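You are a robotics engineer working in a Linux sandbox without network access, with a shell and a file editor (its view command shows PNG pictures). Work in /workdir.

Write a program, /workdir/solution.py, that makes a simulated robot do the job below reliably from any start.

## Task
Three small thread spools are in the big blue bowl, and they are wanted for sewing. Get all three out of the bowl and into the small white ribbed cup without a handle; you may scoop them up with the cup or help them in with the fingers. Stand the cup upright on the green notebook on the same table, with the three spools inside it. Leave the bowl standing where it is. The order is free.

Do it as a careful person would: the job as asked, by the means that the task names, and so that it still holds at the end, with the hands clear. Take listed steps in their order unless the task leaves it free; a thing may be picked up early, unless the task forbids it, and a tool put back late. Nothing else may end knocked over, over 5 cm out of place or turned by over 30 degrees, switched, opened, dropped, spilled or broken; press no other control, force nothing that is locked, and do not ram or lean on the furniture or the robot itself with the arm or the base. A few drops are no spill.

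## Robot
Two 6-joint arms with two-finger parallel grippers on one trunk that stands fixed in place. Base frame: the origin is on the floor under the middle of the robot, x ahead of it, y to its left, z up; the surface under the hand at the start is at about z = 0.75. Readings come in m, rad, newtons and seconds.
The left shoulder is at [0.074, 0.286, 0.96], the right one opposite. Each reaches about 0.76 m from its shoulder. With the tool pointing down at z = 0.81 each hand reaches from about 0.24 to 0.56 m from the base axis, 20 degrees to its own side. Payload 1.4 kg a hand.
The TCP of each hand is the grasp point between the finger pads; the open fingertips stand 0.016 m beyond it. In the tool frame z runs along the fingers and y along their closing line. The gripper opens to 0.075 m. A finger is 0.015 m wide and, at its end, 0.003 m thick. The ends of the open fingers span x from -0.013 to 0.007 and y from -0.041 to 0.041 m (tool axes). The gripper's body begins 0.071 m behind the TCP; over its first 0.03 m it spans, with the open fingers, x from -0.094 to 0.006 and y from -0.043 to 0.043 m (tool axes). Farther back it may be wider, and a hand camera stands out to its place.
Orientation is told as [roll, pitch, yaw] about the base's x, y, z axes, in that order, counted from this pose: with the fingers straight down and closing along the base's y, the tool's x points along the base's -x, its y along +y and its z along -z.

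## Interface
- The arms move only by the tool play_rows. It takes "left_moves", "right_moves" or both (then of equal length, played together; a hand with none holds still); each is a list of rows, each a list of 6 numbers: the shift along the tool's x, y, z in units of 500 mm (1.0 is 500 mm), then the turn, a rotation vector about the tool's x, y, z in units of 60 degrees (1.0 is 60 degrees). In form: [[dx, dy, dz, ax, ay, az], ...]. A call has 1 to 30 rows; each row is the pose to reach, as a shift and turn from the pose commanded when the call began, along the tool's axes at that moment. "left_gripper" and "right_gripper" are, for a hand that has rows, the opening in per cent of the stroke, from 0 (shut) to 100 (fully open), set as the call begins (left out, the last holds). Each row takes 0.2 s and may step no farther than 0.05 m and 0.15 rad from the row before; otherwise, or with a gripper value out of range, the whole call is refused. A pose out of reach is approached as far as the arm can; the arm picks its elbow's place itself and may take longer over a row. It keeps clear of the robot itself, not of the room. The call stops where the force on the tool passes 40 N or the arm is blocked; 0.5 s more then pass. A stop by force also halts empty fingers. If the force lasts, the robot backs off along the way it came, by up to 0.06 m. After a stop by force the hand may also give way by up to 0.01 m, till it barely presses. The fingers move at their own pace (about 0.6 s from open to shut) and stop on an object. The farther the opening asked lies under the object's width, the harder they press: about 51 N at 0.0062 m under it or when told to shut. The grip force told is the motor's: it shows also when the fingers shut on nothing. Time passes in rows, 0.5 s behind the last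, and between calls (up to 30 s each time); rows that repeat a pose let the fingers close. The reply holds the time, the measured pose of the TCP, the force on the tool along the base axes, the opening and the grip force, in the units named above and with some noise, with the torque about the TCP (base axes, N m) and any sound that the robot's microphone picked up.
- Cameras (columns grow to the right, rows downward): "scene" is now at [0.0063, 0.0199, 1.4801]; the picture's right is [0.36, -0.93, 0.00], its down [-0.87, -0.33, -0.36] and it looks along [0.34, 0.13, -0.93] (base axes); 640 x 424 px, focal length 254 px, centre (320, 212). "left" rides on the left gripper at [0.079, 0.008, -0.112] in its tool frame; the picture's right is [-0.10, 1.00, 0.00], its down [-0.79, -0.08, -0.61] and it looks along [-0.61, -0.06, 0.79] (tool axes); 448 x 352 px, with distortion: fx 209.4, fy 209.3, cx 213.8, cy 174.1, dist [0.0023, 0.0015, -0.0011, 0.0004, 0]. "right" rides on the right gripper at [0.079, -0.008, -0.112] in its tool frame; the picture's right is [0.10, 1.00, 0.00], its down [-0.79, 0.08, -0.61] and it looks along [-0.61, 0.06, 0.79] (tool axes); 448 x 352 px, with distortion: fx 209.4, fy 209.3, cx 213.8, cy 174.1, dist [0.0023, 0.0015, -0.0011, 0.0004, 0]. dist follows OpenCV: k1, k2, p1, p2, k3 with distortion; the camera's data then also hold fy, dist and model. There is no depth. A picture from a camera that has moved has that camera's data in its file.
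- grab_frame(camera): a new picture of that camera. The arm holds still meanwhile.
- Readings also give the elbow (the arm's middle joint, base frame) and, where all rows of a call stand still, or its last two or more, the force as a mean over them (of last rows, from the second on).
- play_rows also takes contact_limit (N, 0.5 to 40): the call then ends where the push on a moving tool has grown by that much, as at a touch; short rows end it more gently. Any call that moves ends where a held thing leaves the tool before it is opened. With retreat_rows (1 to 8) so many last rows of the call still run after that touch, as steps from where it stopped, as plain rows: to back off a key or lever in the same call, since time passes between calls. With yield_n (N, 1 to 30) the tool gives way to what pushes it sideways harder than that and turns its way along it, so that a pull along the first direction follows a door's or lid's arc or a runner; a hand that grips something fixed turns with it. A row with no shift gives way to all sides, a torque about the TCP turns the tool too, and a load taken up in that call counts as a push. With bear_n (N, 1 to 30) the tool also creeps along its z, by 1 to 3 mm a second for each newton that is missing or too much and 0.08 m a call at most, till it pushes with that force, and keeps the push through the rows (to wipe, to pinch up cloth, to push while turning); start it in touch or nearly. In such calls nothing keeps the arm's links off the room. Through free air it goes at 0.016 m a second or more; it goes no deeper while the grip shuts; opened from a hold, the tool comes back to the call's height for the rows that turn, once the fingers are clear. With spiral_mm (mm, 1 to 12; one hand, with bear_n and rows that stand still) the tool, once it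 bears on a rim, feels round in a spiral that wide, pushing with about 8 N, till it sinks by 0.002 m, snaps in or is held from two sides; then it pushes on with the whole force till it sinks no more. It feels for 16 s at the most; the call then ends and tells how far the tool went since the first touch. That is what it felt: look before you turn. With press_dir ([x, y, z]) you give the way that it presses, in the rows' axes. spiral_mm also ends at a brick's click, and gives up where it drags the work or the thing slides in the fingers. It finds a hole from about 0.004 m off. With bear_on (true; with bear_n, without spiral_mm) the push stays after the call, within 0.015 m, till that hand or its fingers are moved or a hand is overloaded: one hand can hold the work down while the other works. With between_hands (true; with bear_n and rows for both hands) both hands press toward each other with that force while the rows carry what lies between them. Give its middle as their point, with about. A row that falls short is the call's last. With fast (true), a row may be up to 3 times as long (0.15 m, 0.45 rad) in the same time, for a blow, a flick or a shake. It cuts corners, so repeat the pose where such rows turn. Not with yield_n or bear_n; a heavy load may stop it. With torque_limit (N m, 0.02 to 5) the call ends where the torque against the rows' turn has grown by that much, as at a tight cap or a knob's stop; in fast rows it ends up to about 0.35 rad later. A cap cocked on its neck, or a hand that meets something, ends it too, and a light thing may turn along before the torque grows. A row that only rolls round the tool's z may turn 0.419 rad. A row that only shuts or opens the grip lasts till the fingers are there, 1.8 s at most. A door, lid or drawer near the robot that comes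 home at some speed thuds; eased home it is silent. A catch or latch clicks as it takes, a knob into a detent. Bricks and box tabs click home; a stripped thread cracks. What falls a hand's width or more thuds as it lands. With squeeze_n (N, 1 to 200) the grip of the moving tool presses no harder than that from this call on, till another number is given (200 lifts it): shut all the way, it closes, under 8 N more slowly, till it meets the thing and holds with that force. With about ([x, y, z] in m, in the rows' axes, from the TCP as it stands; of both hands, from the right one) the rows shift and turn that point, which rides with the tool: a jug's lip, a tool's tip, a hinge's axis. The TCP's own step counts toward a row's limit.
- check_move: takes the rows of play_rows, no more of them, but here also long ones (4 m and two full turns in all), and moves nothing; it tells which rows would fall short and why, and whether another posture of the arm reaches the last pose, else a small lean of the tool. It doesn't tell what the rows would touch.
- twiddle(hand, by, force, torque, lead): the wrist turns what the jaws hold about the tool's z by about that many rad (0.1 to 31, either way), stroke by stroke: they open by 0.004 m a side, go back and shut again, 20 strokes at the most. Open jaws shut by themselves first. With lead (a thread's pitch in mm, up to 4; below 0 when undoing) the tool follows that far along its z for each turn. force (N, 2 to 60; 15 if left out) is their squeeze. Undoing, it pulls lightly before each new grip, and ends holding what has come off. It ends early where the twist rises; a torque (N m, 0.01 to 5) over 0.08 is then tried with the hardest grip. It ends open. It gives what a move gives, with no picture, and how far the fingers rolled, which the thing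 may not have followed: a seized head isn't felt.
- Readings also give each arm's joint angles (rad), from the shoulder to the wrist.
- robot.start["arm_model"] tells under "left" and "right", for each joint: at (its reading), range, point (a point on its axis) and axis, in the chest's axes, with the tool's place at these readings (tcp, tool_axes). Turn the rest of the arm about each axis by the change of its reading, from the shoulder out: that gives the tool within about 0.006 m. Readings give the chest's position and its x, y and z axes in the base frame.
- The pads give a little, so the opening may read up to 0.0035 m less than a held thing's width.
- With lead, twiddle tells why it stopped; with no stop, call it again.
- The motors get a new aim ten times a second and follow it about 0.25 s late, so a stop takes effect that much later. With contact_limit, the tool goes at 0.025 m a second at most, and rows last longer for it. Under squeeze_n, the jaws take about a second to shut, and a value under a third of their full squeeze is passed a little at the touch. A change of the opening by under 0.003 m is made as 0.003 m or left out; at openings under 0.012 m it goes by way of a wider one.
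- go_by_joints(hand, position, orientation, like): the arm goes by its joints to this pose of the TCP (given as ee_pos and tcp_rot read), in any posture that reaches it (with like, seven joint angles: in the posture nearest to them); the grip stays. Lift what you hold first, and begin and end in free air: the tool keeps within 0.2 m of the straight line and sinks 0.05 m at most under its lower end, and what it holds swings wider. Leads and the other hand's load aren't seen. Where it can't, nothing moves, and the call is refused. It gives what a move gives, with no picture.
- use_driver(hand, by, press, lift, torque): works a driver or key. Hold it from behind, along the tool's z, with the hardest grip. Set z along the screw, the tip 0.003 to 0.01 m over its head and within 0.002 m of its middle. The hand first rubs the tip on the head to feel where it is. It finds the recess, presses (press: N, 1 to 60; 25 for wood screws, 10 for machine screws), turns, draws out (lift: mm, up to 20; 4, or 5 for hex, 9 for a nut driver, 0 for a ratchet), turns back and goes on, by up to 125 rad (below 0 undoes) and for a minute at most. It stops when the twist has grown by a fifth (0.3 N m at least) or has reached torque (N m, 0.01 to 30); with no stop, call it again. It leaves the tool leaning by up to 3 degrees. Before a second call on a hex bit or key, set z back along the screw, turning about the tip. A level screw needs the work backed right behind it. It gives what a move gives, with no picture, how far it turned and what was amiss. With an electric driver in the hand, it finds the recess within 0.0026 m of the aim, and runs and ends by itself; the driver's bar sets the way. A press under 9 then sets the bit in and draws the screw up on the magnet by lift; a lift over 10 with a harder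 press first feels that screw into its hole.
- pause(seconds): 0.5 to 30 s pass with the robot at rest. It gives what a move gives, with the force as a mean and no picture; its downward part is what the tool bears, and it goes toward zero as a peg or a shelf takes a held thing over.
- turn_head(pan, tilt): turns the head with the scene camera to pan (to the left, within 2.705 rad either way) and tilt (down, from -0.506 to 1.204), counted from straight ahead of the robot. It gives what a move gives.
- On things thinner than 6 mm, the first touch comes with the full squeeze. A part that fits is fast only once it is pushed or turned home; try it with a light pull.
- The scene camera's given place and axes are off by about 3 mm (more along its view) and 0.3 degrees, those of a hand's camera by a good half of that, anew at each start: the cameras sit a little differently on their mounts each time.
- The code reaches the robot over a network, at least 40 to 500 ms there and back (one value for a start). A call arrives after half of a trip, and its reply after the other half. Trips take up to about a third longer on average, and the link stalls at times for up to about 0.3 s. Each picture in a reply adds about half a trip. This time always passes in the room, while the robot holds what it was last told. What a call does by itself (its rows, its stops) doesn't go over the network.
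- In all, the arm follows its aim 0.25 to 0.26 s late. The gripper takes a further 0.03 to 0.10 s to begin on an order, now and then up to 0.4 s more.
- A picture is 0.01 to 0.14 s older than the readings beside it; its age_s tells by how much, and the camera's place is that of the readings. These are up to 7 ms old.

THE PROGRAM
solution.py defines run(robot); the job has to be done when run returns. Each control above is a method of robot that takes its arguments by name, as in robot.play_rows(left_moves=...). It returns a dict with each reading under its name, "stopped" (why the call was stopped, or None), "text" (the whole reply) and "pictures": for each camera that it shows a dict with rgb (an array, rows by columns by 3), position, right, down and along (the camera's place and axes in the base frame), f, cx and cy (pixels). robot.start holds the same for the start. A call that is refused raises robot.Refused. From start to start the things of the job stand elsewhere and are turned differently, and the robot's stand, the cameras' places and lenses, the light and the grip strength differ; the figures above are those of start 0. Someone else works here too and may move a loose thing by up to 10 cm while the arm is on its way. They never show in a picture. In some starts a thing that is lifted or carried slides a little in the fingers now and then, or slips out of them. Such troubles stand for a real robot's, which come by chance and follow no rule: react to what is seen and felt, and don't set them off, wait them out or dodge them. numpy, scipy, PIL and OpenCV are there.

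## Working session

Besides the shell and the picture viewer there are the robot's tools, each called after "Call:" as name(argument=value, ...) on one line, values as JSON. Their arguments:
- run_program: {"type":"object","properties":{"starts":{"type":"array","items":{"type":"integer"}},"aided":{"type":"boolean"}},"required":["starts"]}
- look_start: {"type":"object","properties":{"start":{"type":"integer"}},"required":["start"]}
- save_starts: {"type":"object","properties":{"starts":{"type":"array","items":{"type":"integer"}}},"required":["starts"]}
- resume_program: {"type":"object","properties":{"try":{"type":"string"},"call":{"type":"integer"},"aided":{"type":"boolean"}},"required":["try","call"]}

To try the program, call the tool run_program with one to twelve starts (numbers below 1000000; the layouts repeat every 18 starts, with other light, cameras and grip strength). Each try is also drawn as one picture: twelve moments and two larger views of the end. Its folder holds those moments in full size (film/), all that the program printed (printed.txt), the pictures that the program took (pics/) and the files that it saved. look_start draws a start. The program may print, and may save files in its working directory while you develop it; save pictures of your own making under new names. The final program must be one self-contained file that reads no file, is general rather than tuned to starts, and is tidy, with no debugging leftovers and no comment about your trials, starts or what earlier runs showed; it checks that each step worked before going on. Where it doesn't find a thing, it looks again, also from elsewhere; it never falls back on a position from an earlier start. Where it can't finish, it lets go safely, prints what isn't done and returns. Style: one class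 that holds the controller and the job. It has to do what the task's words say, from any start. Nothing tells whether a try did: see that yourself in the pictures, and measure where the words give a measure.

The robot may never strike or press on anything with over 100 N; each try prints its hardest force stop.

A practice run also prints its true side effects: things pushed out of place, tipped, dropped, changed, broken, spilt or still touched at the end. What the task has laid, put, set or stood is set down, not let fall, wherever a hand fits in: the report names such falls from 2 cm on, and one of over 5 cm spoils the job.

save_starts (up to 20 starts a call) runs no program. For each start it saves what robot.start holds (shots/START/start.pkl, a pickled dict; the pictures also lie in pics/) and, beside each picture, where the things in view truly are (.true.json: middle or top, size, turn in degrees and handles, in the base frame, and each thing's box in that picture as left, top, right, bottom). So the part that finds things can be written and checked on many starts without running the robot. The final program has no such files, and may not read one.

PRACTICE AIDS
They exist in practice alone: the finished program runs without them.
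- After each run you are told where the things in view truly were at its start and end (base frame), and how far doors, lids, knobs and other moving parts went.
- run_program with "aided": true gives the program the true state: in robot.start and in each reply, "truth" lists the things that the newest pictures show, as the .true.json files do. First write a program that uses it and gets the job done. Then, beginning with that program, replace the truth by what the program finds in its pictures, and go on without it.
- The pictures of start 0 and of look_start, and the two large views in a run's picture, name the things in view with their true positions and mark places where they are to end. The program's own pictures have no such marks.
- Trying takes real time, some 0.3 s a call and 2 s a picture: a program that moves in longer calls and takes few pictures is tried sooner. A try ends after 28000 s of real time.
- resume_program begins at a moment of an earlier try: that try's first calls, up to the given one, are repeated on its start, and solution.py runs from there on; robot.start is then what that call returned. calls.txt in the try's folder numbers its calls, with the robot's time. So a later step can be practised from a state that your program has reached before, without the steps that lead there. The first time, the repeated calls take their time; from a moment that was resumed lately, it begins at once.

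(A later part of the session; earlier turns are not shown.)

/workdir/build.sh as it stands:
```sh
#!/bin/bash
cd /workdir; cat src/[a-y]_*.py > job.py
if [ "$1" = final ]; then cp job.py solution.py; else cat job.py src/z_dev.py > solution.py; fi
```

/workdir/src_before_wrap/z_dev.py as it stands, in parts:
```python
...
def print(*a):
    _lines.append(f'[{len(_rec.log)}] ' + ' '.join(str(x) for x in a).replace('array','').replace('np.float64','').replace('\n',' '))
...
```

Call:
run_program(starts=[108,109,110,111,112,113])

```text
start 108: the program ran to its end; ended at 262 s after 229 calls; force stops 0; side effects: none; picture: runs/016_start108/film.png
truly, at the start (base frame, m): thread spool middle [0.52, -0.08, 0.775], turned 90.0 degrees; sorting dish middle [0.417, -0.238, 0.773], turned 96.0 degrees; thread spool middle [0.52, -0.02, 0.775], turned 90.0 degrees; thread spool middle [0.47, -0.05, 0.775], turned 90.0 degrees; notebook middle [0.427, 0.272, 0.756], turned 79.0 degrees; washing bowl middle [0.5, -0.05, 0.781], turned 90.0 degrees; felt pen cap middle [0.681, -0.315, 0.888], turned -141.0 degrees; felt pen cap middle [0.681, -0.334, 0.894], turned -91.0 degrees; gel pen cap middle [0.692, -0.297, 0.882], turned 172.0 degrees; ballpoint pen cap middle [0.706, -0.287, 0.876], turned 127.0 degrees; felt pen cap middle [0.692, -0.351, 0.886], turned -41.0 degrees; felt pen middle [0.69, -0.316, 0.827], turned -141.0 degrees; felt pen middle [0.69, -0.331, 0.83], turned -91.0 degrees; permanent marker cap middle [0.72, -0.324, 0.877], turned 90.0 degrees; whiteboard marker cap middle [0.72, -0.341, 0.871], turned 28.0 degrees; felt pen middle [0.699, -0.345, 0.826], turned -41.0 degrees
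truly, at the end (base frame, m): thread spool middle [0.403, 0.278, 0.792], turned 132.0 degrees; sorting dish middle [0.426, 0.284, 0.786], turned 177.0 degrees; thread spool middle [0.444, 0.281, 0.792], turned -131.0 degrees; thread spool middle [0.42, 0.306, 0.792], turned 159.0 degrees; notebook middle [0.427, 0.272, 0.756], turned 79.0 degrees
truly, parts that move: roller drum turns from 0 (shut) to 360 (open) degrees: 0.6 at the start, 0.6 to 0.6 on the way, 0.6 at the end; ink pad lid turns from 0 (shut) to 180 (open) degrees: 180 at the start, 180 to 180 on the way, 180 at the end
Done: the cup stands on the notebook with all three spools in it.

start 109: the program ran to its end; ended at 257 s after 232 calls; force stops 0; side effects: none; picture: runs/016_start109/film.png
truly, at the start (base frame, m): thread spool middle [0.57, -0.08, 0.775], turned 90.0 degrees; sorting dish middle [0.593, -0.321, 0.773], turned 141.0 degrees; thread spool middle [0.57, -0.02, 0.775], turned 90.0 degrees; thread spool middle [0.52, -0.05, 0.775], turned 90.0 degrees; notebook middle [0.465, 0.27, 0.756], turned -141.0 degrees; washing bowl middle [0.55, -0.05, 0.781], turned 90.0 degrees; felt pen cap middle [0.731, -0.315, 0.888], turned -141.0 degrees; felt pen cap middle [0.731, -0.334, 0.894], turned -91.0 degrees; gel pen cap middle [0.742, -0.297, 0.882], turned 172.0 degrees
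truly, at the end (base frame, m): thread spool middle [0.466, 0.252, 0.792], turned -112.0 degrees; sorting dish middle [0.455, 0.258, 0.786], turned -141.0 degrees; thread spool middle [0.435, 0.257, 0.792], turned 75.0 degrees; thread spool middle [0.458, 0.282, 0.792], turned 139.0 degrees; notebook middle [0.465, 0.27, 0.756], turned -141.0 degrees
truly, parts that move: roller drum turns from 0 (shut) to 360 (open) degrees: 0.6 at the start, 0.6 to 0.6 on the way, 0.6 at the end
Done: the cup stands on the notebook with all three spools in it.

start 110: the program ran to its end; ended at 329 s after 240 calls; force stops 0; side effects: none; picture: runs/016_start110/film.png
truly, at the start (base frame, m): thread spool middle [0.57, -0.08, 0.775], turned 90.0 degrees; sorting dish middle [0.608, -0.339, 0.773], turned -175.0 degrees; thread spool middle [0.57, -0.02, 0.775], turned 90.0 degrees; thread spool middle [0.52, -0.05, 0.775], turned 90.0 degrees; notebook middle [0.496, 0.234, 0.756], turned 164.0 degrees; washing bowl middle [0.55, -0.05, 0.781], turned 90.0 degrees; felt pen cap middle [0.731, -0.315, 0.888], turned -141.0 degrees; felt pen cap middle [0.731, -0.334, 0.894], turned -91.0 degrees
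truly, at the end (base frame, m): thread spool middle [0.47, 0.229, 0.792], turned 103.0 degrees; sorting dish middle [0.49, 0.232, 0.786], turned -92.0 degrees; thread spool middle [0.505, 0.222, 0.792], turned -155.0 degrees; thread spool middle [0.493, 0.252, 0.792], turned 133.0 degrees; notebook middle [0.496, 0.234, 0.756], turned 163.0 degrees
truly, parts that move: roller drum turns from 0 (shut) to 360 (open) degrees: 0.6 at the start, 0.6 to 0.6 on the way, 0.6 at the end
Setback: the cup has moved.
Done: the cup stands on the notebook with all three spools in it.

start 111: the program ran to its end; ended at 300 s after 259 calls; force stops 0; side effects: none; picture: runs/016_start111/film.png
truly, at the start (base frame, m): thread spool middle [0.52, -0.03, 0.775], turned 90.0 degrees; sorting dish middle [0.495, -0.293, 0.773], turned -8.0 degrees; thread spool middle [0.52, 0.03, 0.775], turned 90.0 degrees; thread spool middle [0.47, 0.0, 0.775], turned 90.0 degrees; notebook middle [0.414, 0.36, 0.756], turned -111.0 degrees; washing bowl middle [0.5, 0.0, 0.781], turned 90.0 degrees; roller drum middle [0.625, 0.2, 0.766], turned to 0.6 degrees (shut 0.0, open 360.0); rubber roller middle [0.634, 0.134, 0.762], turned 98.0 degrees; felt pen cap middle [0.681, -0.265, 0.888], turned -141.0 degrees; felt pen cap middle [0.681, -0.284, 0.894], turned -91.0 degrees; gel pen cap middle [0.692, -0.247, 0.882], turned 172.0 degrees; felt pen cap middle [0.692, -0.301, 0.886], turned -41.0 degrees; ballpoint pen cap middle [0.706, -0.237, 0.876], turned 127.0 degrees
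truly, at the end (base frame, m): thread spool middle [0.384, 0.333, 0.792], turned 140.0 degrees; sorting dish middle [0.401, 0.342, 0.786], turned 91.0 degrees; thread spool middle [0.422, 0.344, 0.792], turned -128.0 degrees; thread spool middle [0.392, 0.363, 0.792], turned 157.0 degrees; notebook middle [0.414, 0.36, 0.756], turned -111.0 degrees
truly, parts that move: roller drum turns from 0 (shut) to 360 (open) degrees: 0.6 at the start, 0.6 to 0.6 on the way, 0.6 at the end
Setback: the cup has moved.
Done: the cup stands on the notebook with all three spools in it.

start 112: the program ran to its end; ended at 277 s after 231 calls; force stops 1, the hardest at 40 N; side effects: none; picture: runs/016_start112/film.png
truly, at the start (base frame, m): thread spool middle [0.47, -0.13, 0.775], turned 90.0 degrees; sorting dish middle [0.503, -0.321, 0.773], turned 127.0 degrees; thread spool middle [0.47, -0.07, 0.775], turned 90.0 degrees; thread spool middle [0.42, -0.1, 0.775], turned 90.0 degrees; notebook middle [0.367, 0.238, 0.756], turned 126.0 degrees; felt pen cap middle [0.631, -0.365, 0.888], turned -141.0 degrees; washing bowl middle [0.45, -0.1, 0.781], turned 90.0 degrees; felt pen cap middle [0.631, -0.384, 0.894], turned -91.0 degrees; gel pen cap middle [0.642, -0.347, 0.882], turned 172.0 degrees; felt pen cap middle [0.642, -0.401, 0.886], turned -41.0 degrees; ballpoint pen cap middle [0.656, -0.337, 0.876], turned 127.0 degrees; felt pen middle [0.64, -0.366, 0.827], turned -141.0 degrees; felt pen middle [0.64, -0.381, 0.83], turned -91.0 degrees; permanent marker cap middle [0.67, -0.374, 0.877], turned 90.0 degrees; whiteboard marker cap middle [0.67, -0.391, 0.871], turned 28.0 degrees; felt pen middle [0.649, -0.395, 0.826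], turned -41.0 degrees
truly, at the end (base frame, m): thread spool middle [0.341, 0.234, 0.792], turned 144.0 degrees; sorting dish middle [0.362, 0.236, 0.786], turned -146.0 degrees; thread spool middle [0.381, 0.228, 0.792], turned -154.0 degrees; thread spool middle [0.367, 0.256, 0.792], turned 148.0 degrees; notebook middle [0.367, 0.238, 0.756], turned 126.0 degrees; rubber stamp middle [0.56, 0.385, 0.789], turned 105.0 degrees; ink pad lid middle [0.578, 0.578, 0.752], turned to 180.0 degrees (shut 0.0, open 180.0)
truly, parts that move: ink pad lid turns from 0 (shut) to 180 (open) degrees: 180 at the start, 180 to 180 on the way, 180 at the end; roller drum turns from 0 (shut) to 360 (open) degrees: 0.6 at the start, 0.6 to 0.6 on the way, 0.6 at the end
Setback: the right hand was stopped (stopped in row 1 (right hand): the force on the tool passed its limit at 40 N (the readings are from after the stop); the commanded pose is now the measured one).
Done: the cup stands on the notebook with all three spools in it.

start 113: the program ran to its end; ended at 241 s after 217 calls; force stops 0; side effects: none; picture: runs/016_start113/film.png
truly, at the start (base frame, m): thread spool middle [0.52, -0.08, 0.775], turned 90.0 degrees; sorting dish middle [0.438, -0.339, 0.773], turned 134.0 degrees; thread spool middle [0.52, -0.02, 0.775], turned 90.0 degrees; thread spool middle [0.47, -0.05, 0.775], turned 90.0 degrees; notebook middle [0.424, 0.325, 0.756], turned 35.0 degrees; washing bowl middle [0.5, -0.05, 0.781], turned 90.0 degrees; felt pen cap middle [0.682, -0.315, 0.888], turned -141.0 degrees; felt pen cap middle [0.681, -0.333, 0.894], turned -91.0 degrees; gel pen cap middle [0.692, -0.297, 0.882], turned 172.0 degrees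; felt pen cap middle [0.692, -0.35, 0.886], turned -41.0 degrees; ballpoint pen cap middle [0.706, -0.287, 0.876], turned 128.0 degrees; felt pen middle [0.691, -0.316, 0.827], turned -141.0 degrees; felt pen middle [0.69, -0.331, 0.83], turned -91.0 degrees; permanent marker cap middle [0.72, -0.323, 0.877], turned 90.0 degrees; felt pen middle [0.699, -0.345, 0.826], turned -41.0 degrees; whiteboard marker cap middle [0.72, -0.341, 0.871], turned 28.0 degrees
truly, at the end (base frame, m): thread spool middle [0.41, 0.313, 0.792], turned 152.0 degrees; sorting dish middle [0.424, 0.324, 0.786], turned -131.0 degrees; thread spool middle [0.441, 0.321, 0.792], turned -135.0 degrees; thread spool middle [0.422, 0.342, 0.792], turned 149.0 degrees; notebook middle [0.424, 0.325, 0.756], turned 35.0 degrees
truly, parts that move: roller drum turns from 0 (shut) to 360 (open) degrees: 0.6 at the start, 0.6 to 0.6 on the way, 0.6 at the end; ink pad lid turns from 0 (shut) to 180 (open) degrees: 180 at the start, 180 to 180 on the way, 180 at the end
Done: the cup stands on the notebook with all three spools in it.
```

View /workdir/runs/016_start112/film.png

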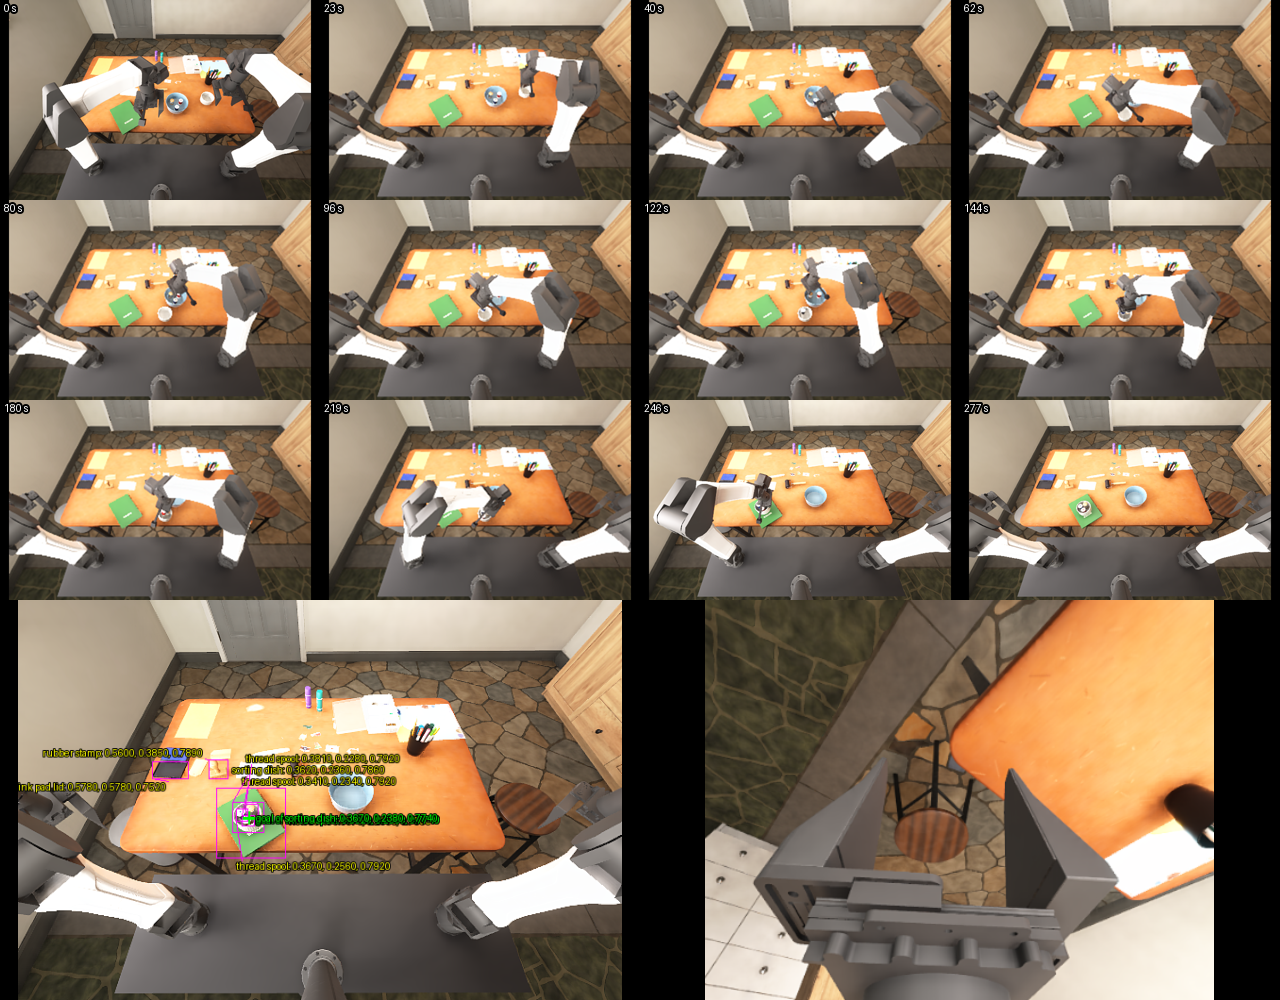

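```bash
cd /workdir/runs/016_start112 && ls . | head -20; ls pics | wc -l; head -c 1500 calls.txt; echo ...; grep -n -i "stop" calls.txt | head; cat printed.txt
```

```text
calls.txt
film
film.png
pics
printed.txt
solution.py
114
1 3.0 s play_rows
2 6.1 s play_rows
3 7.2 s turn_head
4 7.3 s grab_frame
5 12.0 s play_rows
6 12.1 s grab_frame
7 16.0 s play_rows
8 16.1 s grab_frame
9 20.0 s play_rows
10 20.2 s grab_frame
11 22.8 s play_rows
12 22.9 s grab_frame
13 24.3 s play_rows
14 24.4 s grab_frame
15 25.9 s play_rows
16 26.9 s play_rows
17 27.7 s play_rows
18 28.7 s play_rows
19 29.9 s play_rows
20 30.9 s play_rows
21 31.7 s play_rows
22 31.8 s grab_frame
23 34.0 s play_rows
24 34.2 s grab_frame
25 36.3 s play_rows
26 36.4 s grab_frame
27 38.2 s play_rows
28 38.3 s grab_frame
29 40.1 s play_rows
30 40.2 s grab_frame
31 42.2 s play_rows
32 42.3 s grab_frame
33 43.9 s play_rows
34 44.0 s grab_frame
35 45.8 s play_rows
36 45.9 s grab_frame
37 47.6 s play_rows
38 47.8 s grab_frame
39 49.0 s play_rows
40 49.8 s play_rows
41 50.7 s play_rows
42 51.5 s play_rows
43 52.4 s play_rows
44 53.2 s play_rows
45 54.1 s play_rows
46 55.0 s play_rows
47 55.9 s play_rows
48 56.7 s play_rows
49 57.5 s play_rows
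50 58.3 s play_rows
51 59.5 s play_rows
52 61.0 s play_rows
53 62.4 s play_rows
54 67.8 s play_rows
55 67.9 s grab_frame
56 73.4 s play_rows
57 73.5 s grab_frame
58 76.3 s play_rows
59 76.4 s grab_frame
60 79.5 s play_rows
61 79.7 s grab_frame
62 81.3 s play_rows
63 82.1 s play_rows
64 82.9 s play_rows
65 83.0 s grab_frame
66 84.3 s play_rows
67 85.1 s play_rows
68 85.2 s grab_frame
69 86.5 s play_rows
70 87.3 s play_rows
71 88.3 s play_rows
72 89.4 s play_rows
73 90.6 s play_rows
74 93.0 s play_rows
75 94.6 s pl...
Setback: the right hand was stopped (stopped in row 1 (right hand): the force on the tool passed its limit at 40 N (the readings are from after the stop); the commanded pose is now the measured one).
Done: the cup stands on the notebook with all three spools in it.
```

```bash
cd /workdir && cp solution.py final_v1.py && cat src/z_dev.py && cat tl.py && ./build.sh && tail -5 solution.py
```

```text
# ---- development wrapper (not part of the final program) ----
import pickle, traceback
np.set_printoptions(precision=4, suppress=True, linewidth=200)
class _Rec:
    def __init__(s, robot): s.r = robot; s.start = robot.start; s.Refused = robot.Refused; s.log = []
    def __getattr__(s, name):
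        def call(**kw):
            rep = getattr(s.r, name)(**kw)
            keep = dict(rep)
            keep['pictures'] = {k: {**v, 'rgb': cv2.imencode('.png', v['rgb'])[1]} for k, v in rep['pictures'].items()}
            s.log.append((name, kw, keep)); return rep
        return call
_lines = []
def print(*a):
    _lines.append(f'[{len(_rec.log)}] ' + ' '.join(str(x) for x in a).replace('array','').replace('np.float64','').replace('\n',' '))
def run(robot):
    global _rec
    rec = _rec = _Rec(robot)
    try:
        SpoolJob(rec).run()
    except Exception:
        print(traceback.format_exc())
    finally:
        open('notes.txt', 'w').write('\n'.join(_lines) + '\n')
        import builtins; builtins.print(_lines[-1][-600:])
        pickle.dump((robot.start, rec.log), open('log.pkl', 'wb'))
"""timeline of a run: python tl.py RUN [from to]"""
import pickle,sys,numpy as np
np.set_printoptions(precision=4,suppress=True,linewidth=220)
start,log=pickle.load(open(f'runs/{sys.argv[1]}/log.pkl','rb'))
a,b=(int(x) for x in sys.argv[2:4]) if len(sys.argv)>2 else (0,9999)
for i,(n,kw,r) in enumerate(log,1):
    if not a<=i<=b: continue
    h='left' if 'left_moves' in kw or kw.get('camera')=='left' else 'right'
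    s=f"{i} {n[:4]} {h[0]} "
    if n=='play_rows':
        s+=f"n{len(kw[h+'_moves'])} t{r['time']:.1f} p{np.array(r[h+'_ee_pos'])} F{np.array(r[h+'_ft_force']).round(0)} w{r[h+'_gripper_width']} g{r[h+'_finger_force']:.0f} {r['stopped'] or ''}"
        for l in r['text'].split('\n'):
            if 'sound' in l.lower() or 'heard' in l.lower(): s+=' '+l
    for t in r.get('truth',[]):
        if t['name'] in ('sorting dish',) or (t['name']=='thread spool' and '-s' in sys.argv):
            s+=f" | {t['name'][0]}{np.array(t['centre'])} {t.get('tilt')}"
    print(s)
        print(traceback.format_exc())
    finally:
        open('notes.txt', 'w').write('\n'.join(_lines) + '\n')
        import builtins; builtins.print(_lines[-1][-600:])
        pickle.dump((robot.start, rec.log), open('log.pkl', 'wb'))
```

Call:
run_program(starts=[112], aided=true)

```text
start 112: the program ran to its end; ended at 305 s after 245 calls; force stops 0; side effects: none; picture: runs/017_start112/film.png
truly, at the start (base frame, m): thread spool middle [0.47, -0.13, 0.775], turned 90.0 degrees; sorting dish middle [0.503, -0.321, 0.773], turned 127.0 degrees; thread spool middle [0.47, -0.07, 0.775], turned 90.0 degrees; thread spool middle [0.42, -0.1, 0.775], turned 90.0 degrees; notebook middle [0.367, 0.238, 0.756], turned 126.0 degrees; felt pen cap middle [0.631, -0.365, 0.888], turned -141.0 degrees; washing bowl middle [0.45, -0.1, 0.781], turned 90.0 degrees; felt pen cap middle [0.631, -0.384, 0.894], turned -91.0 degrees; gel pen cap middle [0.642, -0.347, 0.882], turned 172.0 degrees; felt pen cap middle [0.642, -0.401, 0.886], turned -41.0 degrees; ballpoint pen cap middle [0.656, -0.337, 0.876], turned 127.0 degrees; felt pen middle [0.64, -0.366, 0.827], turned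 -141.0 degrees; felt pen middle [0.64, -0.381, 0.83], turned -91.0 degrees; permanent marker cap middle [0.67, -0.374, 0.877], turned 90.0 degrees; whiteboard marker cap middle [0.67, -0.391, 0.871], turned 28.0 degrees; felt pen middle [0.649, -0.395, 0.826], turned -41.0 degrees
truly, at the end (base frame, m): thread spool middle [0.346, 0.233, 0.792], turned 146.0 degrees; sorting dish middle [0.365, 0.238, 0.786], turned -149.0 degrees; thread spool middle [0.378, 0.226, 0.792], turned -171.0 degrees; thread spool middle [0.37, 0.256, 0.792], turned 150.0 degrees; notebook middle [0.367, 0.238, 0.756], turned 126.0 degrees; rubber stamp middle [0.56, 0.385, 0.789], turned 105.0 degrees; ink pad lid middle [0.578, 0.578, 0.752], turned to 180.0 degrees (shut 0.0, open 180.0); plywood tag middle [0.59, 0.475, 0.751], turned 170.0 degrees
truly, parts that move: ink pad lid turns from 0 (shut) to 180 (open) degrees: 180 at the start, 180 to 180 on the way, 180 at the end; roller drum turns from 0 (shut) to 360 (open) degrees: 0.6 at the start, 0.6 to 0.6 on the way, 0.6 at the end
[245] Done: the cup stands on the notebook with all three spools in it.
```

```bash
cd /workdir/runs/016_start112 && awk '{printf "%s:%s%s ", $1, $2, substr($4,1,1)} NR%14==0{print ""}' calls.txt; echo; ls pics | tr '\n' ' '; echo; cat ../017_start112/notes.txt
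```

```text
1:3.0p 2:6.1p 3:7.2t 4:7.3g 5:12.0p 6:12.1g 7:16.0p 8:16.1g 9:20.0p 10:20.2g 11:22.8p 12:22.9g 13:24.3p 14:24.4g 
15:25.9p 16:26.9p 17:27.7p 18:28.7p 19:29.9p 20:30.9p 21:31.7p 22:31.8g 23:34.0p 24:34.2g 25:36.3p 26:36.4g 27:38.2p 28:38.3g 
29:40.1p 30:40.2g 31:42.2p 32:42.3g 33:43.9p 34:44.0g 35:45.8p 36:45.9g 37:47.6p 38:47.8g 39:49.0p 40:49.8p 41:50.7p 42:51.5p 
43:52.4p 44:53.2p 45:54.1p 46:55.0p 47:55.9p 48:56.7p 49:57.5p 50:58.3p 51:59.5p 52:61.0p 53:62.4p 54:67.8p 55:67.9g 56:73.4p 
57:73.5g 58:76.3p 59:76.4g 60:79.5p 61:79.7g 62:81.3p 63:82.1p 64:82.9p 65:83.0g 66:84.3p 67:85.1p 68:85.2g 69:86.5p 70:87.3p 
71:88.3p 72:89.4p 73:90.6p 74:93.0p 75:94.6p 76:94.7g 77:96.3p 78:97.1p 79:97.9p 80:98.0g 81:99.3p 82:100.1p 83:101.2p 84:102.2p 
85:102.3g 86:103.7p 87:104.6p 88:105.6p 89:106.4p 90:107.2p 91:108.1p 92:108.9p 93:110.1p 94:111.6p 95:114.0p 96:114.1g 97:116.8p 98:116.9g 
99:119.8p 100:120.0g 101:121.8p 102:122.6p 103:123.4p 104:123.5g 105:124.8p 106:125.8p 107:126.6p 108:127.6p 109:128.5p 110:129.7p 111:132.7p 112:136.1p 
113:136.2g 114:137.8p 115:138.7p 116:139.5p 117:139.6g 118:141.0p 119:141.8p 120:142.7p 121:143.5p 122:144.3p 123:144.4g 124:145.8p 125:146.6p 126:147.4p 
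127:148.2p 128:149.0p 129:149.8p 130:150.7p 131:151.9p 132:153.3p 133:158.1p 134:158.2g 135:161.2p 136:161.3g 137:164.5p 138:164.6g 139:166.3p 140:167.1p 
141:167.9p 142:168.0g 143:169.3p 144:170.3p 145:171.1p 146:172.1p 147:173.3p 148:178.1p 149:180.3p 150:180.4g 151:182.1p 152:182.9p 153:183.7p 154:183.8g 
155:185.3p 156:186.2p 157:187.0p 158:187.8p 159:188.6p 160:188.7g 161:190.2p 162:191.0p 163:191.8p 164:192.7p 165:193.5p 166:194.3p 167:195.1p 168:196.3p 
169:197.7p 170:201.0p 171:201.1g 172:205.8p 173:205.9g 174:214.0p 175:215.2p 176:215.3g 177:219.0p 178:219.2g 179:220.8p 180:221.6p 181:222.4p 182:222.7g 
183:224.1p 184:224.9p 185:225.7p 186:226.7p 187:227.5p 188:228.4p 189:229.3p 190:230.1p 191:230.9p 192:232.1p 193:233.3p 194:233.4g 195:235.4p 196:235.5g 
197:237.3p 198:237.4g 199:239.3p 200:239.4g 201:241.3p 202:241.4g 203:243.2p 204:243.3g 205:245.1p 206:245.2g 207:245.8g 208:247.1p 209:247.9p 210:248.7p 
211:249.5p 212:250.3p 213:251.1p 214:251.9p 215:252.8p 216:253.6p 217:254.4p 218:255.2p 219:256.0p 220:256.8p 221:257.6p 222:258.5p 223:259.3p 224:260.5p 
225:261.9p 226:264.9p 227:265.1g 228:270.4p 229:270.6g 230:276.4p 231:276.5g 
000_left.json 000_left.png 000_right.json 000_right.png 000_scene.json 000_scene.png 005_scene.json 005_scene.png 007_right.json 007_right.png 010_right.json 010_right.png 012_right.json 012_right.png 015_right.json 015_right.png 017_right.json 017_right.png 026_right.json 026_right.png 029_right.json 029_right.png 031_right.json 031_right.png 033_right.json 033_right.png 036_right.json 036_right.png 038_right.json 038_right.png 040_right.json 040_right.png 043_right.json 043_right.png 045_right.json 045_right.png 066_scene.json 066_scene.png 069_right.json 069_right.png 071_right.json 071_right.png 074_right.json 074_right.png 078_right.json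 078_right.png 082_right.json 082_right.png 091_right.json 091_right.png 096_right.json 096_right.png 102_right.json 102_right.png 115_right.json 115_right.png 117_right.json 117_right.png 119_right.json 119_right.png 124_right.json 124_right.png 135_right.json 135_right.png 139_right.json 139_right.png 146_right.json 146_right.png 158_right.json 158_right.png 161_right.json 161_right.png 163_right.json 163_right.png 167_right.json 167_right.png 177_right.json 177_right.png 181_right.json 181_right.png 187_right.json 187_right.png 200_right.json 200_right.png 202_scene.json 202_scene.png 205_left.json 205_left.png 208_left.json 208_left.png 212_left.json 212_left.png 225_left.json 225_left.png 227_left.json 227_left.png 229_left.json 229_left.png 231_left.json 231_left.png 233_left.json 233_left.png 236_left.json 236_left.png 238_left.json 238_left.png 239_scene.json 239_scene.png 260_scene.json 260_scene.png 262_left.json 262_left.png 264_scene.json 264_scene.png 
[12] Setback: the cup is not seen where it was.
[245] Done: the cup stands on the notebook with all three spools in it.
```

```bash
cd /workdir && cat > solution.py <<'EOF'
def run(robot):
    s = robot.start
    for k in ("time", "right_ee_pos", "right_tcp_rot", "right_ft_force", "right_ft_torque", "right_gripper_width", "right_finger_force", "right_joint angles", "stopped"):
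        print(k, s.get(k))
    print([ (t["name"], t["centre"], t.get("tilt")) for t in s.get("truth", []) if t["name"] == "sorting dish"])
EOF
```

```text
(no output)
```

Call:
resume_program(try="016_start112", call=50, aided=true)

```text
start 112: the program ran to its end; ended at 58 s after 0 calls; force stops 1, the hardest at 40 N; side effects: dish white is still touched; picture: runs/018_start112/film.png
truly, at the start (base frame, m): thread spool middle [0.47, -0.13, 0.775], turned 90.0 degrees; sorting dish middle [0.503, -0.321, 0.773], turned 127.0 degrees; thread spool middle [0.47, -0.07, 0.775], turned 90.0 degrees; thread spool middle [0.42, -0.1, 0.775], turned 90.0 degrees; notebook middle [0.367, 0.238, 0.756], turned 126.0 degrees; felt pen cap middle [0.631, -0.365, 0.888], turned -141.0 degrees; washing bowl middle [0.45, -0.1, 0.781], turned 90.0 degrees; felt pen cap middle [0.631, -0.384, 0.894], turned -91.0 degrees; gel pen cap middle [0.642, -0.347, 0.882], turned 172.0 degrees; felt pen cap middle [0.642, -0.401, 0.886], turned -41.0 degrees; ballpoint pen cap middle [0.656, -0.337, 0.876], turned 127.0 degrees; felt pen middle [0.64, -0.366, 0.827], turned -141.0 degrees; felt pen middle [0.64, -0.381, 0.83], turned -91.0 degrees; permanent marker cap middle [0.67, -0.374, 0.877], turned 90.0 degrees; whiteboard marker cap middle [0.67, -0.391, 0.871], turned 28.0 degrees; felt pen middle [0.649, -0.395, 0.826], turned -41.0 degrees
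truly, at the end (base frame, m): thread spool middle [0.47, -0.13, 0.775], turned 90.0 degrees; sorting dish middle [0.326, -0.027, 0.775], turned 173.0 degrees; thread spool middle [0.47, -0.07, 0.775], turned 90.0 degrees; notebook middle [0.367, 0.238, 0.756], turned 126.0 degrees; washing bowl middle [0.45, -0.1, 0.781], turned 90.0 degrees; rubber roller middle [0.584, 0.034, 0.762], turned 98.0 degrees; roller drum middle [0.575, 0.1, 0.766], turned to 0.6 degrees (shut 0.0, open 360.0); lined note slip middle [0.575, 0.255, 0.75], its own corners [[0.607, 0.188, 0.75], [0.618, 0.315, 0.75], [0.543, 0.322, 0.75], [0.532, 0.195, 0.75]], 100% lying open; envelope cut-out middle [0.685, -0.046, 0.75], its own corners [[0.698, -0.073, 0.75], [0.705, -0.022, 0.751], [0.672, -0.017, 0.751], [0.665, -0.069, 0.75]], 100% lying open; camera cut-out middle [0.684, 0.065, 0.75], its own corners [[0.692, 0.043, 0.75], [0.701, 0.08, 0.751], [0.679, 0.086, 0.751], [0.67, 0.049, 0.75]], 100% lying open; lamp cut-out middle [0.676, -0.126, 0.75], its own corners [[0.686, -0.153, 0.75], [0.689, -0.121, 0.75], [0.658, -0.114, 0.75], [0.671, -0.15, 0.75]], 100% lying open; plant cut-out middle [0.699, 0.015, 0.75], its own corners [[0.72, 0.016, 0.75], [0.716, 0.027, 0.75], [0.683, 0.023, 0.751], [0.691, -0.002, 0.75]], 100% lying open; paper burnisher middle [0.665, 0.2, 0.753], turned 102.0 degrees; rubber stamp middle [0.56, 0.385, 0.789], turned 105.0 degrees; ink pad lid middle [0.578, 0.578, 0.752], turned to 180.0 degrees (shut 0.0, open 180.0); plywood tag middle [0.59, 0.475, 0.751], turned 170.0 degrees
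truly, parts that move: ink pad lid turns from 0 (shut) to 180 (open) degrees: 180 at the start, 180 to 180 on the way, 180 at the end; roller drum turns from 0 (shut) to 360 (open) degrees: 0.6 at the start, 0.6 to 0.6 on the way, 0.6 at the end
time 58.3
right_ee_pos [0.2935, -0.0025, 0.7808]
right_tcp_rot [0.016, -0.333, 0.78]
right_ft_force [0.1, -0.2, 10.2]
right_ft_torque [-0.07, 0.01, -0.01]
right_gripper_width 0.0061
right_finger_force 55.4
right_joint angles [0.902, 0.522, 0.0, 2.012, 0.274, 1.595, 0.117]
stopped None
[('sorting dish', [0.326, -0.027, 0.775], 2)]
```

Call:
resume_program(try="016_start112", call=52, aided=true)

```text
start 112: the program ran to its end; ended at 61 s after 0 calls; force stops 0; side effects: none; picture: runs/019_start112/film.png
truly, at the start (base frame, m): thread spool middle [0.47, -0.13, 0.775], turned 90.0 degrees; sorting dish middle [0.503, -0.321, 0.773], turned 127.0 degrees; thread spool middle [0.47, -0.07, 0.775], turned 90.0 degrees; thread spool middle [0.42, -0.1, 0.775], turned 90.0 degrees; notebook middle [0.367, 0.238, 0.756], turned 126.0 degrees; felt pen cap middle [0.631, -0.365, 0.888], turned -141.0 degrees; washing bowl middle [0.45, -0.1, 0.781], turned 90.0 degrees; felt pen cap middle [0.631, -0.384, 0.894], turned -91.0 degrees; gel pen cap middle [0.642, -0.347, 0.882], turned 172.0 degrees; felt pen cap middle [0.642, -0.401, 0.886], turned -41.0 degrees; ballpoint pen cap middle [0.656, -0.337, 0.876], turned 127.0 degrees; felt pen middle [0.64, -0.366, 0.827], turned -141.0 degrees; felt pen middle [0.64, -0.381, 0.83], turned -91.0 degrees; permanent marker cap middle [0.67, -0.374, 0.877], turned 90.0 degrees; whiteboard marker cap middle [0.67, -0.391, 0.871], turned 28.0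 degrees; felt pen middle [0.649, -0.395, 0.826], turned -41.0 degrees
truly, at the end (base frame, m): thread spool middle [0.47, -0.13, 0.775], turned 90.0 degrees; sorting dish middle [0.326, -0.027, 0.773], turned 173.0 degrees; thread spool middle [0.47, -0.07, 0.775], turned 90.0 degrees; thread spool middle [0.42, -0.1, 0.775], turned 90.0 degrees; notebook middle [0.367, 0.238, 0.756], turned 126.0 degrees; washing bowl middle [0.45, -0.1, 0.781], turned 90.0 degrees; rubber roller middle [0.584, 0.034, 0.762], turned 98.0 degrees; roller drum middle [0.575, 0.1, 0.766], turned to 0.6 degrees (shut 0.0, open 360.0); lined note slip middle [0.575, 0.255, 0.75], its own corners [[0.607, 0.188, 0.75], [0.618, 0.315, 0.75], [0.543, 0.322, 0.75], [0.532, 0.195, 0.75]], 100% lying open; envelope cut-out middle [0.685, -0.046, 0.75], its own corners [[0.698, -0.073, 0.75], [0.705, -0.022, 0.751], [0.672, -0.017, 0.751], [0.665, -0.069, 0.75]], 100% lying open; camera cut-out middle [0.684, 0.065, 0.75], its own corners [[0.692, 0.043, 0.75], [0.701, 0.08, 0.751], [0.679, 0.086, 0.751], [0.67, 0.049, 0.75]], 100% lying open; plant cut-out middle [0.699, 0.015, 0.75], its own corners [[0.72, 0.016, 0.75], [0.716, 0.027, 0.75], [0.683, 0.023, 0.751], [0.691, -0.002, 0.75]], 100% lying open; paper burnisher middle [0.665, 0.2, 0.753], turned 102.0 degrees; rubber stamp middle [0.56, 0.385, 0.789], turned 105.0 degrees; ink pad lid middle [0.578, 0.578, 0.752], turned to 180.0 degrees (shut 0.0, open 180.0); plywood tag middle [0.59, 0.475, 0.751], turned 170.0 degrees
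truly, parts that move: roller drum turns from 0 (shut) to 360 (open) degrees: 0.6 at the start, 0.6 to 0.6 on the way, 0.6 at the end; ink pad lid turns from 0 (shut) to 180 (open) degrees: 180 at the start, 180 to 180 on the way, 180 at the end
time 61.0
right_ee_pos [0.2987, 0.0031, 0.8409]
right_tcp_rot [0.011, -0.363, 0.782]
right_ft_force [0.6, -1.3, -3.0]
right_ft_torque [0.06, -0.02, 0.04]
right_gripper_width 0.018
right_finger_force 0.1
right_joint angles [0.904, 0.393, 0.0, 1.927, 0.461, 1.604, 0.115]
stopped None
[('sorting dish', [0.326, -0.027, 0.773], 0)]
```

Call:
resume_program(try="016_start112", call=47, aided=true)

```text
start 112: the program ran to its end; ended at 56 s after 0 calls; force stops 1, the hardest at 40 N; side effects: dish white is still touched; picture: runs/020_start112/film.png
truly, at the start (base frame, m): thread spool middle [0.47, -0.13, 0.775], turned 90.0 degrees; sorting dish middle [0.503, -0.321, 0.773], turned 127.0 degrees; thread spool middle [0.47, -0.07, 0.775], turned 90.0 degrees; thread spool middle [0.42, -0.1, 0.775], turned 90.0 degrees; notebook middle [0.367, 0.238, 0.756], turned 126.0 degrees; felt pen cap middle [0.631, -0.365, 0.888], turned -141.0 degrees; washing bowl middle [0.45, -0.1, 0.781], turned 90.0 degrees; felt pen cap middle [0.631, -0.384, 0.894], turned -91.0 degrees; gel pen cap middle [0.642, -0.347, 0.882], turned 172.0 degrees; felt pen cap middle [0.642, -0.401, 0.886], turned -41.0 degrees; ballpoint pen cap middle [0.656, -0.337, 0.876], turned 127.0 degrees; felt pen middle [0.64, -0.366, 0.827], turned -141.0 degrees; felt pen middle [0.64, -0.381, 0.83], turned -91.0 degrees; permanent marker cap middle [0.67, -0.374, 0.877], turned 90.0 degrees; whiteboard marker cap middle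 [0.67, -0.391, 0.871], turned 28.0 degrees; felt pen middle [0.649, -0.395, 0.826], turned -41.0 degrees
truly, at the end (base frame, m): thread spool middle [0.47, -0.13, 0.775], turned 90.0 degrees; sorting dish middle [0.326, -0.027, 0.775], turned 173.0 degrees; thread spool middle [0.47, -0.07, 0.775], turned 90.0 degrees; notebook middle [0.367, 0.238, 0.756], turned 126.0 degrees; washing bowl middle [0.45, -0.1, 0.781], turned 90.0 degrees; rubber roller middle [0.584, 0.034, 0.762], turned 98.0 degrees; roller drum middle [0.575, 0.1, 0.766], turned to 0.6 degrees (shut 0.0, open 360.0); lined note slip middle [0.575, 0.255, 0.75], its own corners [[0.607, 0.188, 0.75], [0.618, 0.315, 0.75], [0.543, 0.322, 0.75], [0.532, 0.195, 0.75]], 100% lying open; envelope cut-out middle [0.685, -0.046, 0.75], its own corners [[0.698, -0.073, 0.75], [0.705, -0.022, 0.751], [0.672, -0.017, 0.751], [0.665, -0.069, 0.75]], 100% lying open; camera cut-out middle [0.684, 0.065, 0.75], its own corners [[0.692, 0.043, 0.75], [0.701, 0.08, 0.751], [0.679, 0.086, 0.751], [0.67, 0.049, 0.75]], 100% lying open; lamp cut-out middle [0.676, -0.126, 0.75], its own corners [[0.686, -0.153, 0.75], [0.689, -0.121, 0.75], [0.658, -0.114, 0.75], [0.671, -0.15, 0.75]], 100% lying open; plant cut-out middle [0.699, 0.015, 0.75], its own corners [[0.72, 0.016, 0.75], [0.716, 0.027, 0.75], [0.683, 0.023, 0.751], [0.691, -0.002, 0.75]], 100% lying open; paper burnisher middle [0.665, 0.2, 0.753], turned 102.0 degrees; rubber stamp middle [0.56, 0.385, 0.789], turned 105.0 degrees; ink pad lid middle [0.578, 0.578, 0.752], turned to 180.0 degrees (shut 0.0, open 180.0); plywood tag middle [0.59, 0.475, 0.751], turned 170.0 degrees
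truly, parts that move: ink pad lid turns from 0 (shut) to 180 (open) degrees: 180 at the start, 180 to 180 on the way, 180 at the end; roller drum turns from 0 (shut) to 360 (open) degrees: 0.6 at the start, 0.6 to 0.6 on the way, 0.6 at the end
time 55.9
right_ee_pos [0.2935, -0.0026, 0.7812]
right_tcp_rot [0.016, -0.333, 0.78]
right_ft_force [-0.5, -1.3, 4.5]
right_ft_torque [0.04, -0.01, 0.0]
right_gripper_width 0.0061
right_finger_force 55.4
right_joint angles [0.902, 0.52, 0.0, 2.011, 0.278, 1.595, 0.115]
stopped None
[('sorting dish', [0.326, -0.027, 0.775], 2)]
```

```bash
cd /workdir && python3 tl.py 017_start112 44 70
```

```text
44 grab r  | s[ 0.304 -0.095  0.794] 1
45 play r n4 t68.3 p[ 0.2788 -0.0327  0.8027] F[-2. -3. -2.] w0.0061 g55  | s[ 0.311 -0.058  0.794] 1
46 grab r  | s[ 0.311 -0.058  0.794] 1
47 play r n3 t70.2 p[ 0.2942 -0.005   0.8026] F[-3. -4. -1.] w0.0061 g55  | s[ 0.327 -0.03   0.794] 1
48 grab r  | s[ 0.327 -0.03   0.794] 1
49 play r n1 t71.7 p[ 0.2942 -0.0044  0.8041] F[-2. -3. -1.] w0.0061 g55  | s[ 0.327 -0.029  0.795] 1
50 play r n1 t72.5 p[ 0.2934 -0.0059  0.7965] F[ 0. -1.  1.] w0.0061 g55  | s[ 0.326 -0.03   0.788] 1
51 play r n1 t73.3 p[ 0.2934 -0.0049  0.7975] F[ 0. -1. -4.] w0.0061 g55  | s[ 0.326 -0.03   0.789] 1
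52 play r n1 t74.1 p[ 0.2922 -0.0047  0.7914] F[-2. -5. -1.] w0.0061 g55  | s[ 0.325 -0.03   0.783] 1
53 play r n1 t75.0 p[ 0.2924 -0.0044  0.7928] F[ 4.  3. -6.] w0.0061 g55  | s[ 0.325 -0.029  0.783] 1
54 play r n1 t75.9 p[ 0.2949 -0.0015  0.7903] F[2. 0. 1.] w0.0061 g55  | s[ 0.328 -0.026  0.781] 1
55 play r n1 t76.8 p[ 0.2939 -0.0029  0.7893] F[ 2.  3. -1.] w0.0061 g55  | s[ 0.326 -0.027  0.78 ] 1
56 play r n1 t77.6 p[ 0.2923 -0.0045  0.7842] F[ 0. -1. -1.] w0.0061 g55  | s[ 0.325 -0.029  0.775] 1
57 play r n1 t78.4 p[ 0.2931 -0.0031  0.7845] F[-0. -0. -1.] w0.0061 g55  | s[ 0.326 -0.028  0.776] 1
58 play r n1 t79.2 p[ 0.2936 -0.0026  0.7822] F[ 0. -0.  2.] w0.0061 g54  | s[ 0.327 -0.027  0.774] 1
59 play r n1 t80.0 p[ 0.2939 -0.0025  0.7823] F[-1. -2.  3.] w0.0061 g55  | s[ 0.327 -0.027  0.774] 1
60 play r n1 t80.9 p[ 0.2948 -0.003   0.7819] F[0. 2. 6.] w0.0061 g55  | s[ 0.327 -0.027  0.774] 1
61 play r n1 t81.8 p[ 0.2938 -0.0025  0.7815] F[-1. -3.  7.] w0.0061 g55  | s[ 0.327 -0.027  0.774] 1
62 play r n1 t82.6 p[ 0.2946 -0.0028  0.7815] F[-1. -2. 12.] w0.0061 g55  | s[ 0.327 -0.027  0.774] 1
63 play r n1 t83.4 p[ 0.2944 -0.0027  0.7815] F[-2. -2. 11.] w0.0061 g55  | s[ 0.327 -0.027  0.774] 1
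64 play r n3 t84.6 p[ 0.296  -0.0018  0.7825] F[ 1.  0. -1.] w0.018 g0  | s[ 0.327 -0.027  0.773] 0
65 play r n4 t86.0 p[0.2992 0.0011 0.8403] F[-1.  1. -2.] w0.018 g0  | s[ 0.327 -0.027  0.773] 0
66 play r n25 t91.7 p[ 0.217  -0.5202  0.985 ] F[-2.  4. -2.] w0.018 g0  | s[ 0.327 -0.027  0.773] 0
67 grab r  | s[ 0.327 -0.027  0.773] 0
68 play r n17 t97.5 p[ 0.3473 -0.0066  0.865 ] F[-5. -5. -1.] w0.0748 g0  | s[ 0.327 -0.027  0.773] 0
69 grab r  | s[ 0.327 -0.027  0.773] 0
70 play r n5 t100.4 p[ 0.4425 -0.0977  0.9068] F[4. 3. 2.] w0.0748 g0  | s[ 0.327 -0.027  0.773] 0
```

Call:
resume_program(try="016_start112", call=45, aided=true)

```text
start 112: the program ran to its end; ended at 54 s after 0 calls; force stops 0; side effects: dish white is still touched; picture: runs/021_start112/film.png
truly, at the start (base frame, m): thread spool middle [0.47, -0.13, 0.775], turned 90.0 degrees; sorting dish middle [0.503, -0.321, 0.773], turned 127.0 degrees; thread spool middle [0.47, -0.07, 0.775], turned 90.0 degrees; thread spool middle [0.42, -0.1, 0.775], turned 90.0 degrees; notebook middle [0.367, 0.238, 0.756], turned 126.0 degrees; felt pen cap middle [0.631, -0.365, 0.888], turned -141.0 degrees; washing bowl middle [0.45, -0.1, 0.781], turned 90.0 degrees; felt pen cap middle [0.631, -0.384, 0.894], turned -91.0 degrees; gel pen cap middle [0.642, -0.347, 0.882], turned 172.0 degrees; felt pen cap middle [0.642, -0.401, 0.886], turned -41.0 degrees; ballpoint pen cap middle [0.656, -0.337, 0.876], turned 127.0 degrees; felt pen middle [0.64, -0.366, 0.827], turned -141.0 degrees; felt pen middle [0.64, -0.381, 0.83], turned -91.0 degrees; permanent marker cap middle [0.67, -0.374, 0.877], turned 90.0 degrees; whiteboard marker cap middle [0.67, -0.391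, 0.871], turned 28.0 degrees; felt pen middle [0.649, -0.395, 0.826], turned -41.0 degrees
truly, at the end (base frame, m): thread spool middle [0.47, -0.13, 0.775], turned 90.0 degrees; sorting dish middle [0.326, -0.027, 0.777], turned 173.0 degrees; thread spool middle [0.47, -0.07, 0.775], turned 90.0 degrees; notebook middle [0.367, 0.238, 0.756], turned 126.0 degrees; washing bowl middle [0.45, -0.1, 0.781], turned 90.0 degrees; rubber roller middle [0.584, 0.034, 0.762], turned 98.0 degrees; roller drum middle [0.575, 0.1, 0.766], turned to 0.6 degrees (shut 0.0, open 360.0); lined note slip middle [0.575, 0.255, 0.75], its own corners [[0.607, 0.188, 0.75], [0.618, 0.315, 0.75], [0.543, 0.322, 0.75], [0.532, 0.195, 0.75]], 100% lying open; envelope cut-out middle [0.685, -0.046, 0.75], its own corners [[0.698, -0.073, 0.75], [0.705, -0.022, 0.751], [0.672, -0.017, 0.751], [0.665, -0.069, 0.75]], 100% lying open; camera cut-out middle [0.684, 0.065, 0.75], its own corners [[0.692, 0.043, 0.75], [0.701, 0.08, 0.751], [0.679, 0.086, 0.751], [0.67, 0.049, 0.75]], 100% lying open; lamp cut-out middle [0.676, -0.126, 0.75], its own corners [[0.686, -0.153, 0.75], [0.689, -0.121, 0.75], [0.658, -0.114, 0.75], [0.671, -0.15, 0.75]], 100% lying open; plant cut-out middle [0.699, 0.015, 0.75], its own corners [[0.72, 0.016, 0.75], [0.716, 0.027, 0.75], [0.683, 0.023, 0.751], [0.691, -0.002, 0.75]], 100% lying open; paper burnisher middle [0.665, 0.2, 0.753], turned 102.0 degrees; rubber stamp middle [0.56, 0.385, 0.789], turned 105.0 degrees; ink pad lid middle [0.578, 0.578, 0.752], turned to 180.0 degrees (shut 0.0, open 180.0); plywood tag middle [0.59, 0.475, 0.751], turned 170.0 degrees
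truly, parts that move: ink pad lid turns from 0 (shut) to 180 (open) degrees: 180 at the start, 180 to 180 on the way, 180 at the end; roller drum turns from 0 (shut) to 360 (open) degrees: 0.6 at the start, 0.6 to 0.6 on the way, 0.6 at the end
time 54.1
right_ee_pos [0.2938, -0.0024, 0.7839]
right_tcp_rot [0.016, -0.335, 0.78]
right_ft_force [0.5, 0.2, -0.9]
right_ft_torque [0.02, 0.04, -0.02]
right_gripper_width 0.0061
right_finger_force 55.4
right_joint angles [0.902, 0.515, 0.0, 2.007, 0.286, 1.595, 0.115]
stopped None
[('sorting dish', [0.326, -0.027, 0.777], 2)]
```

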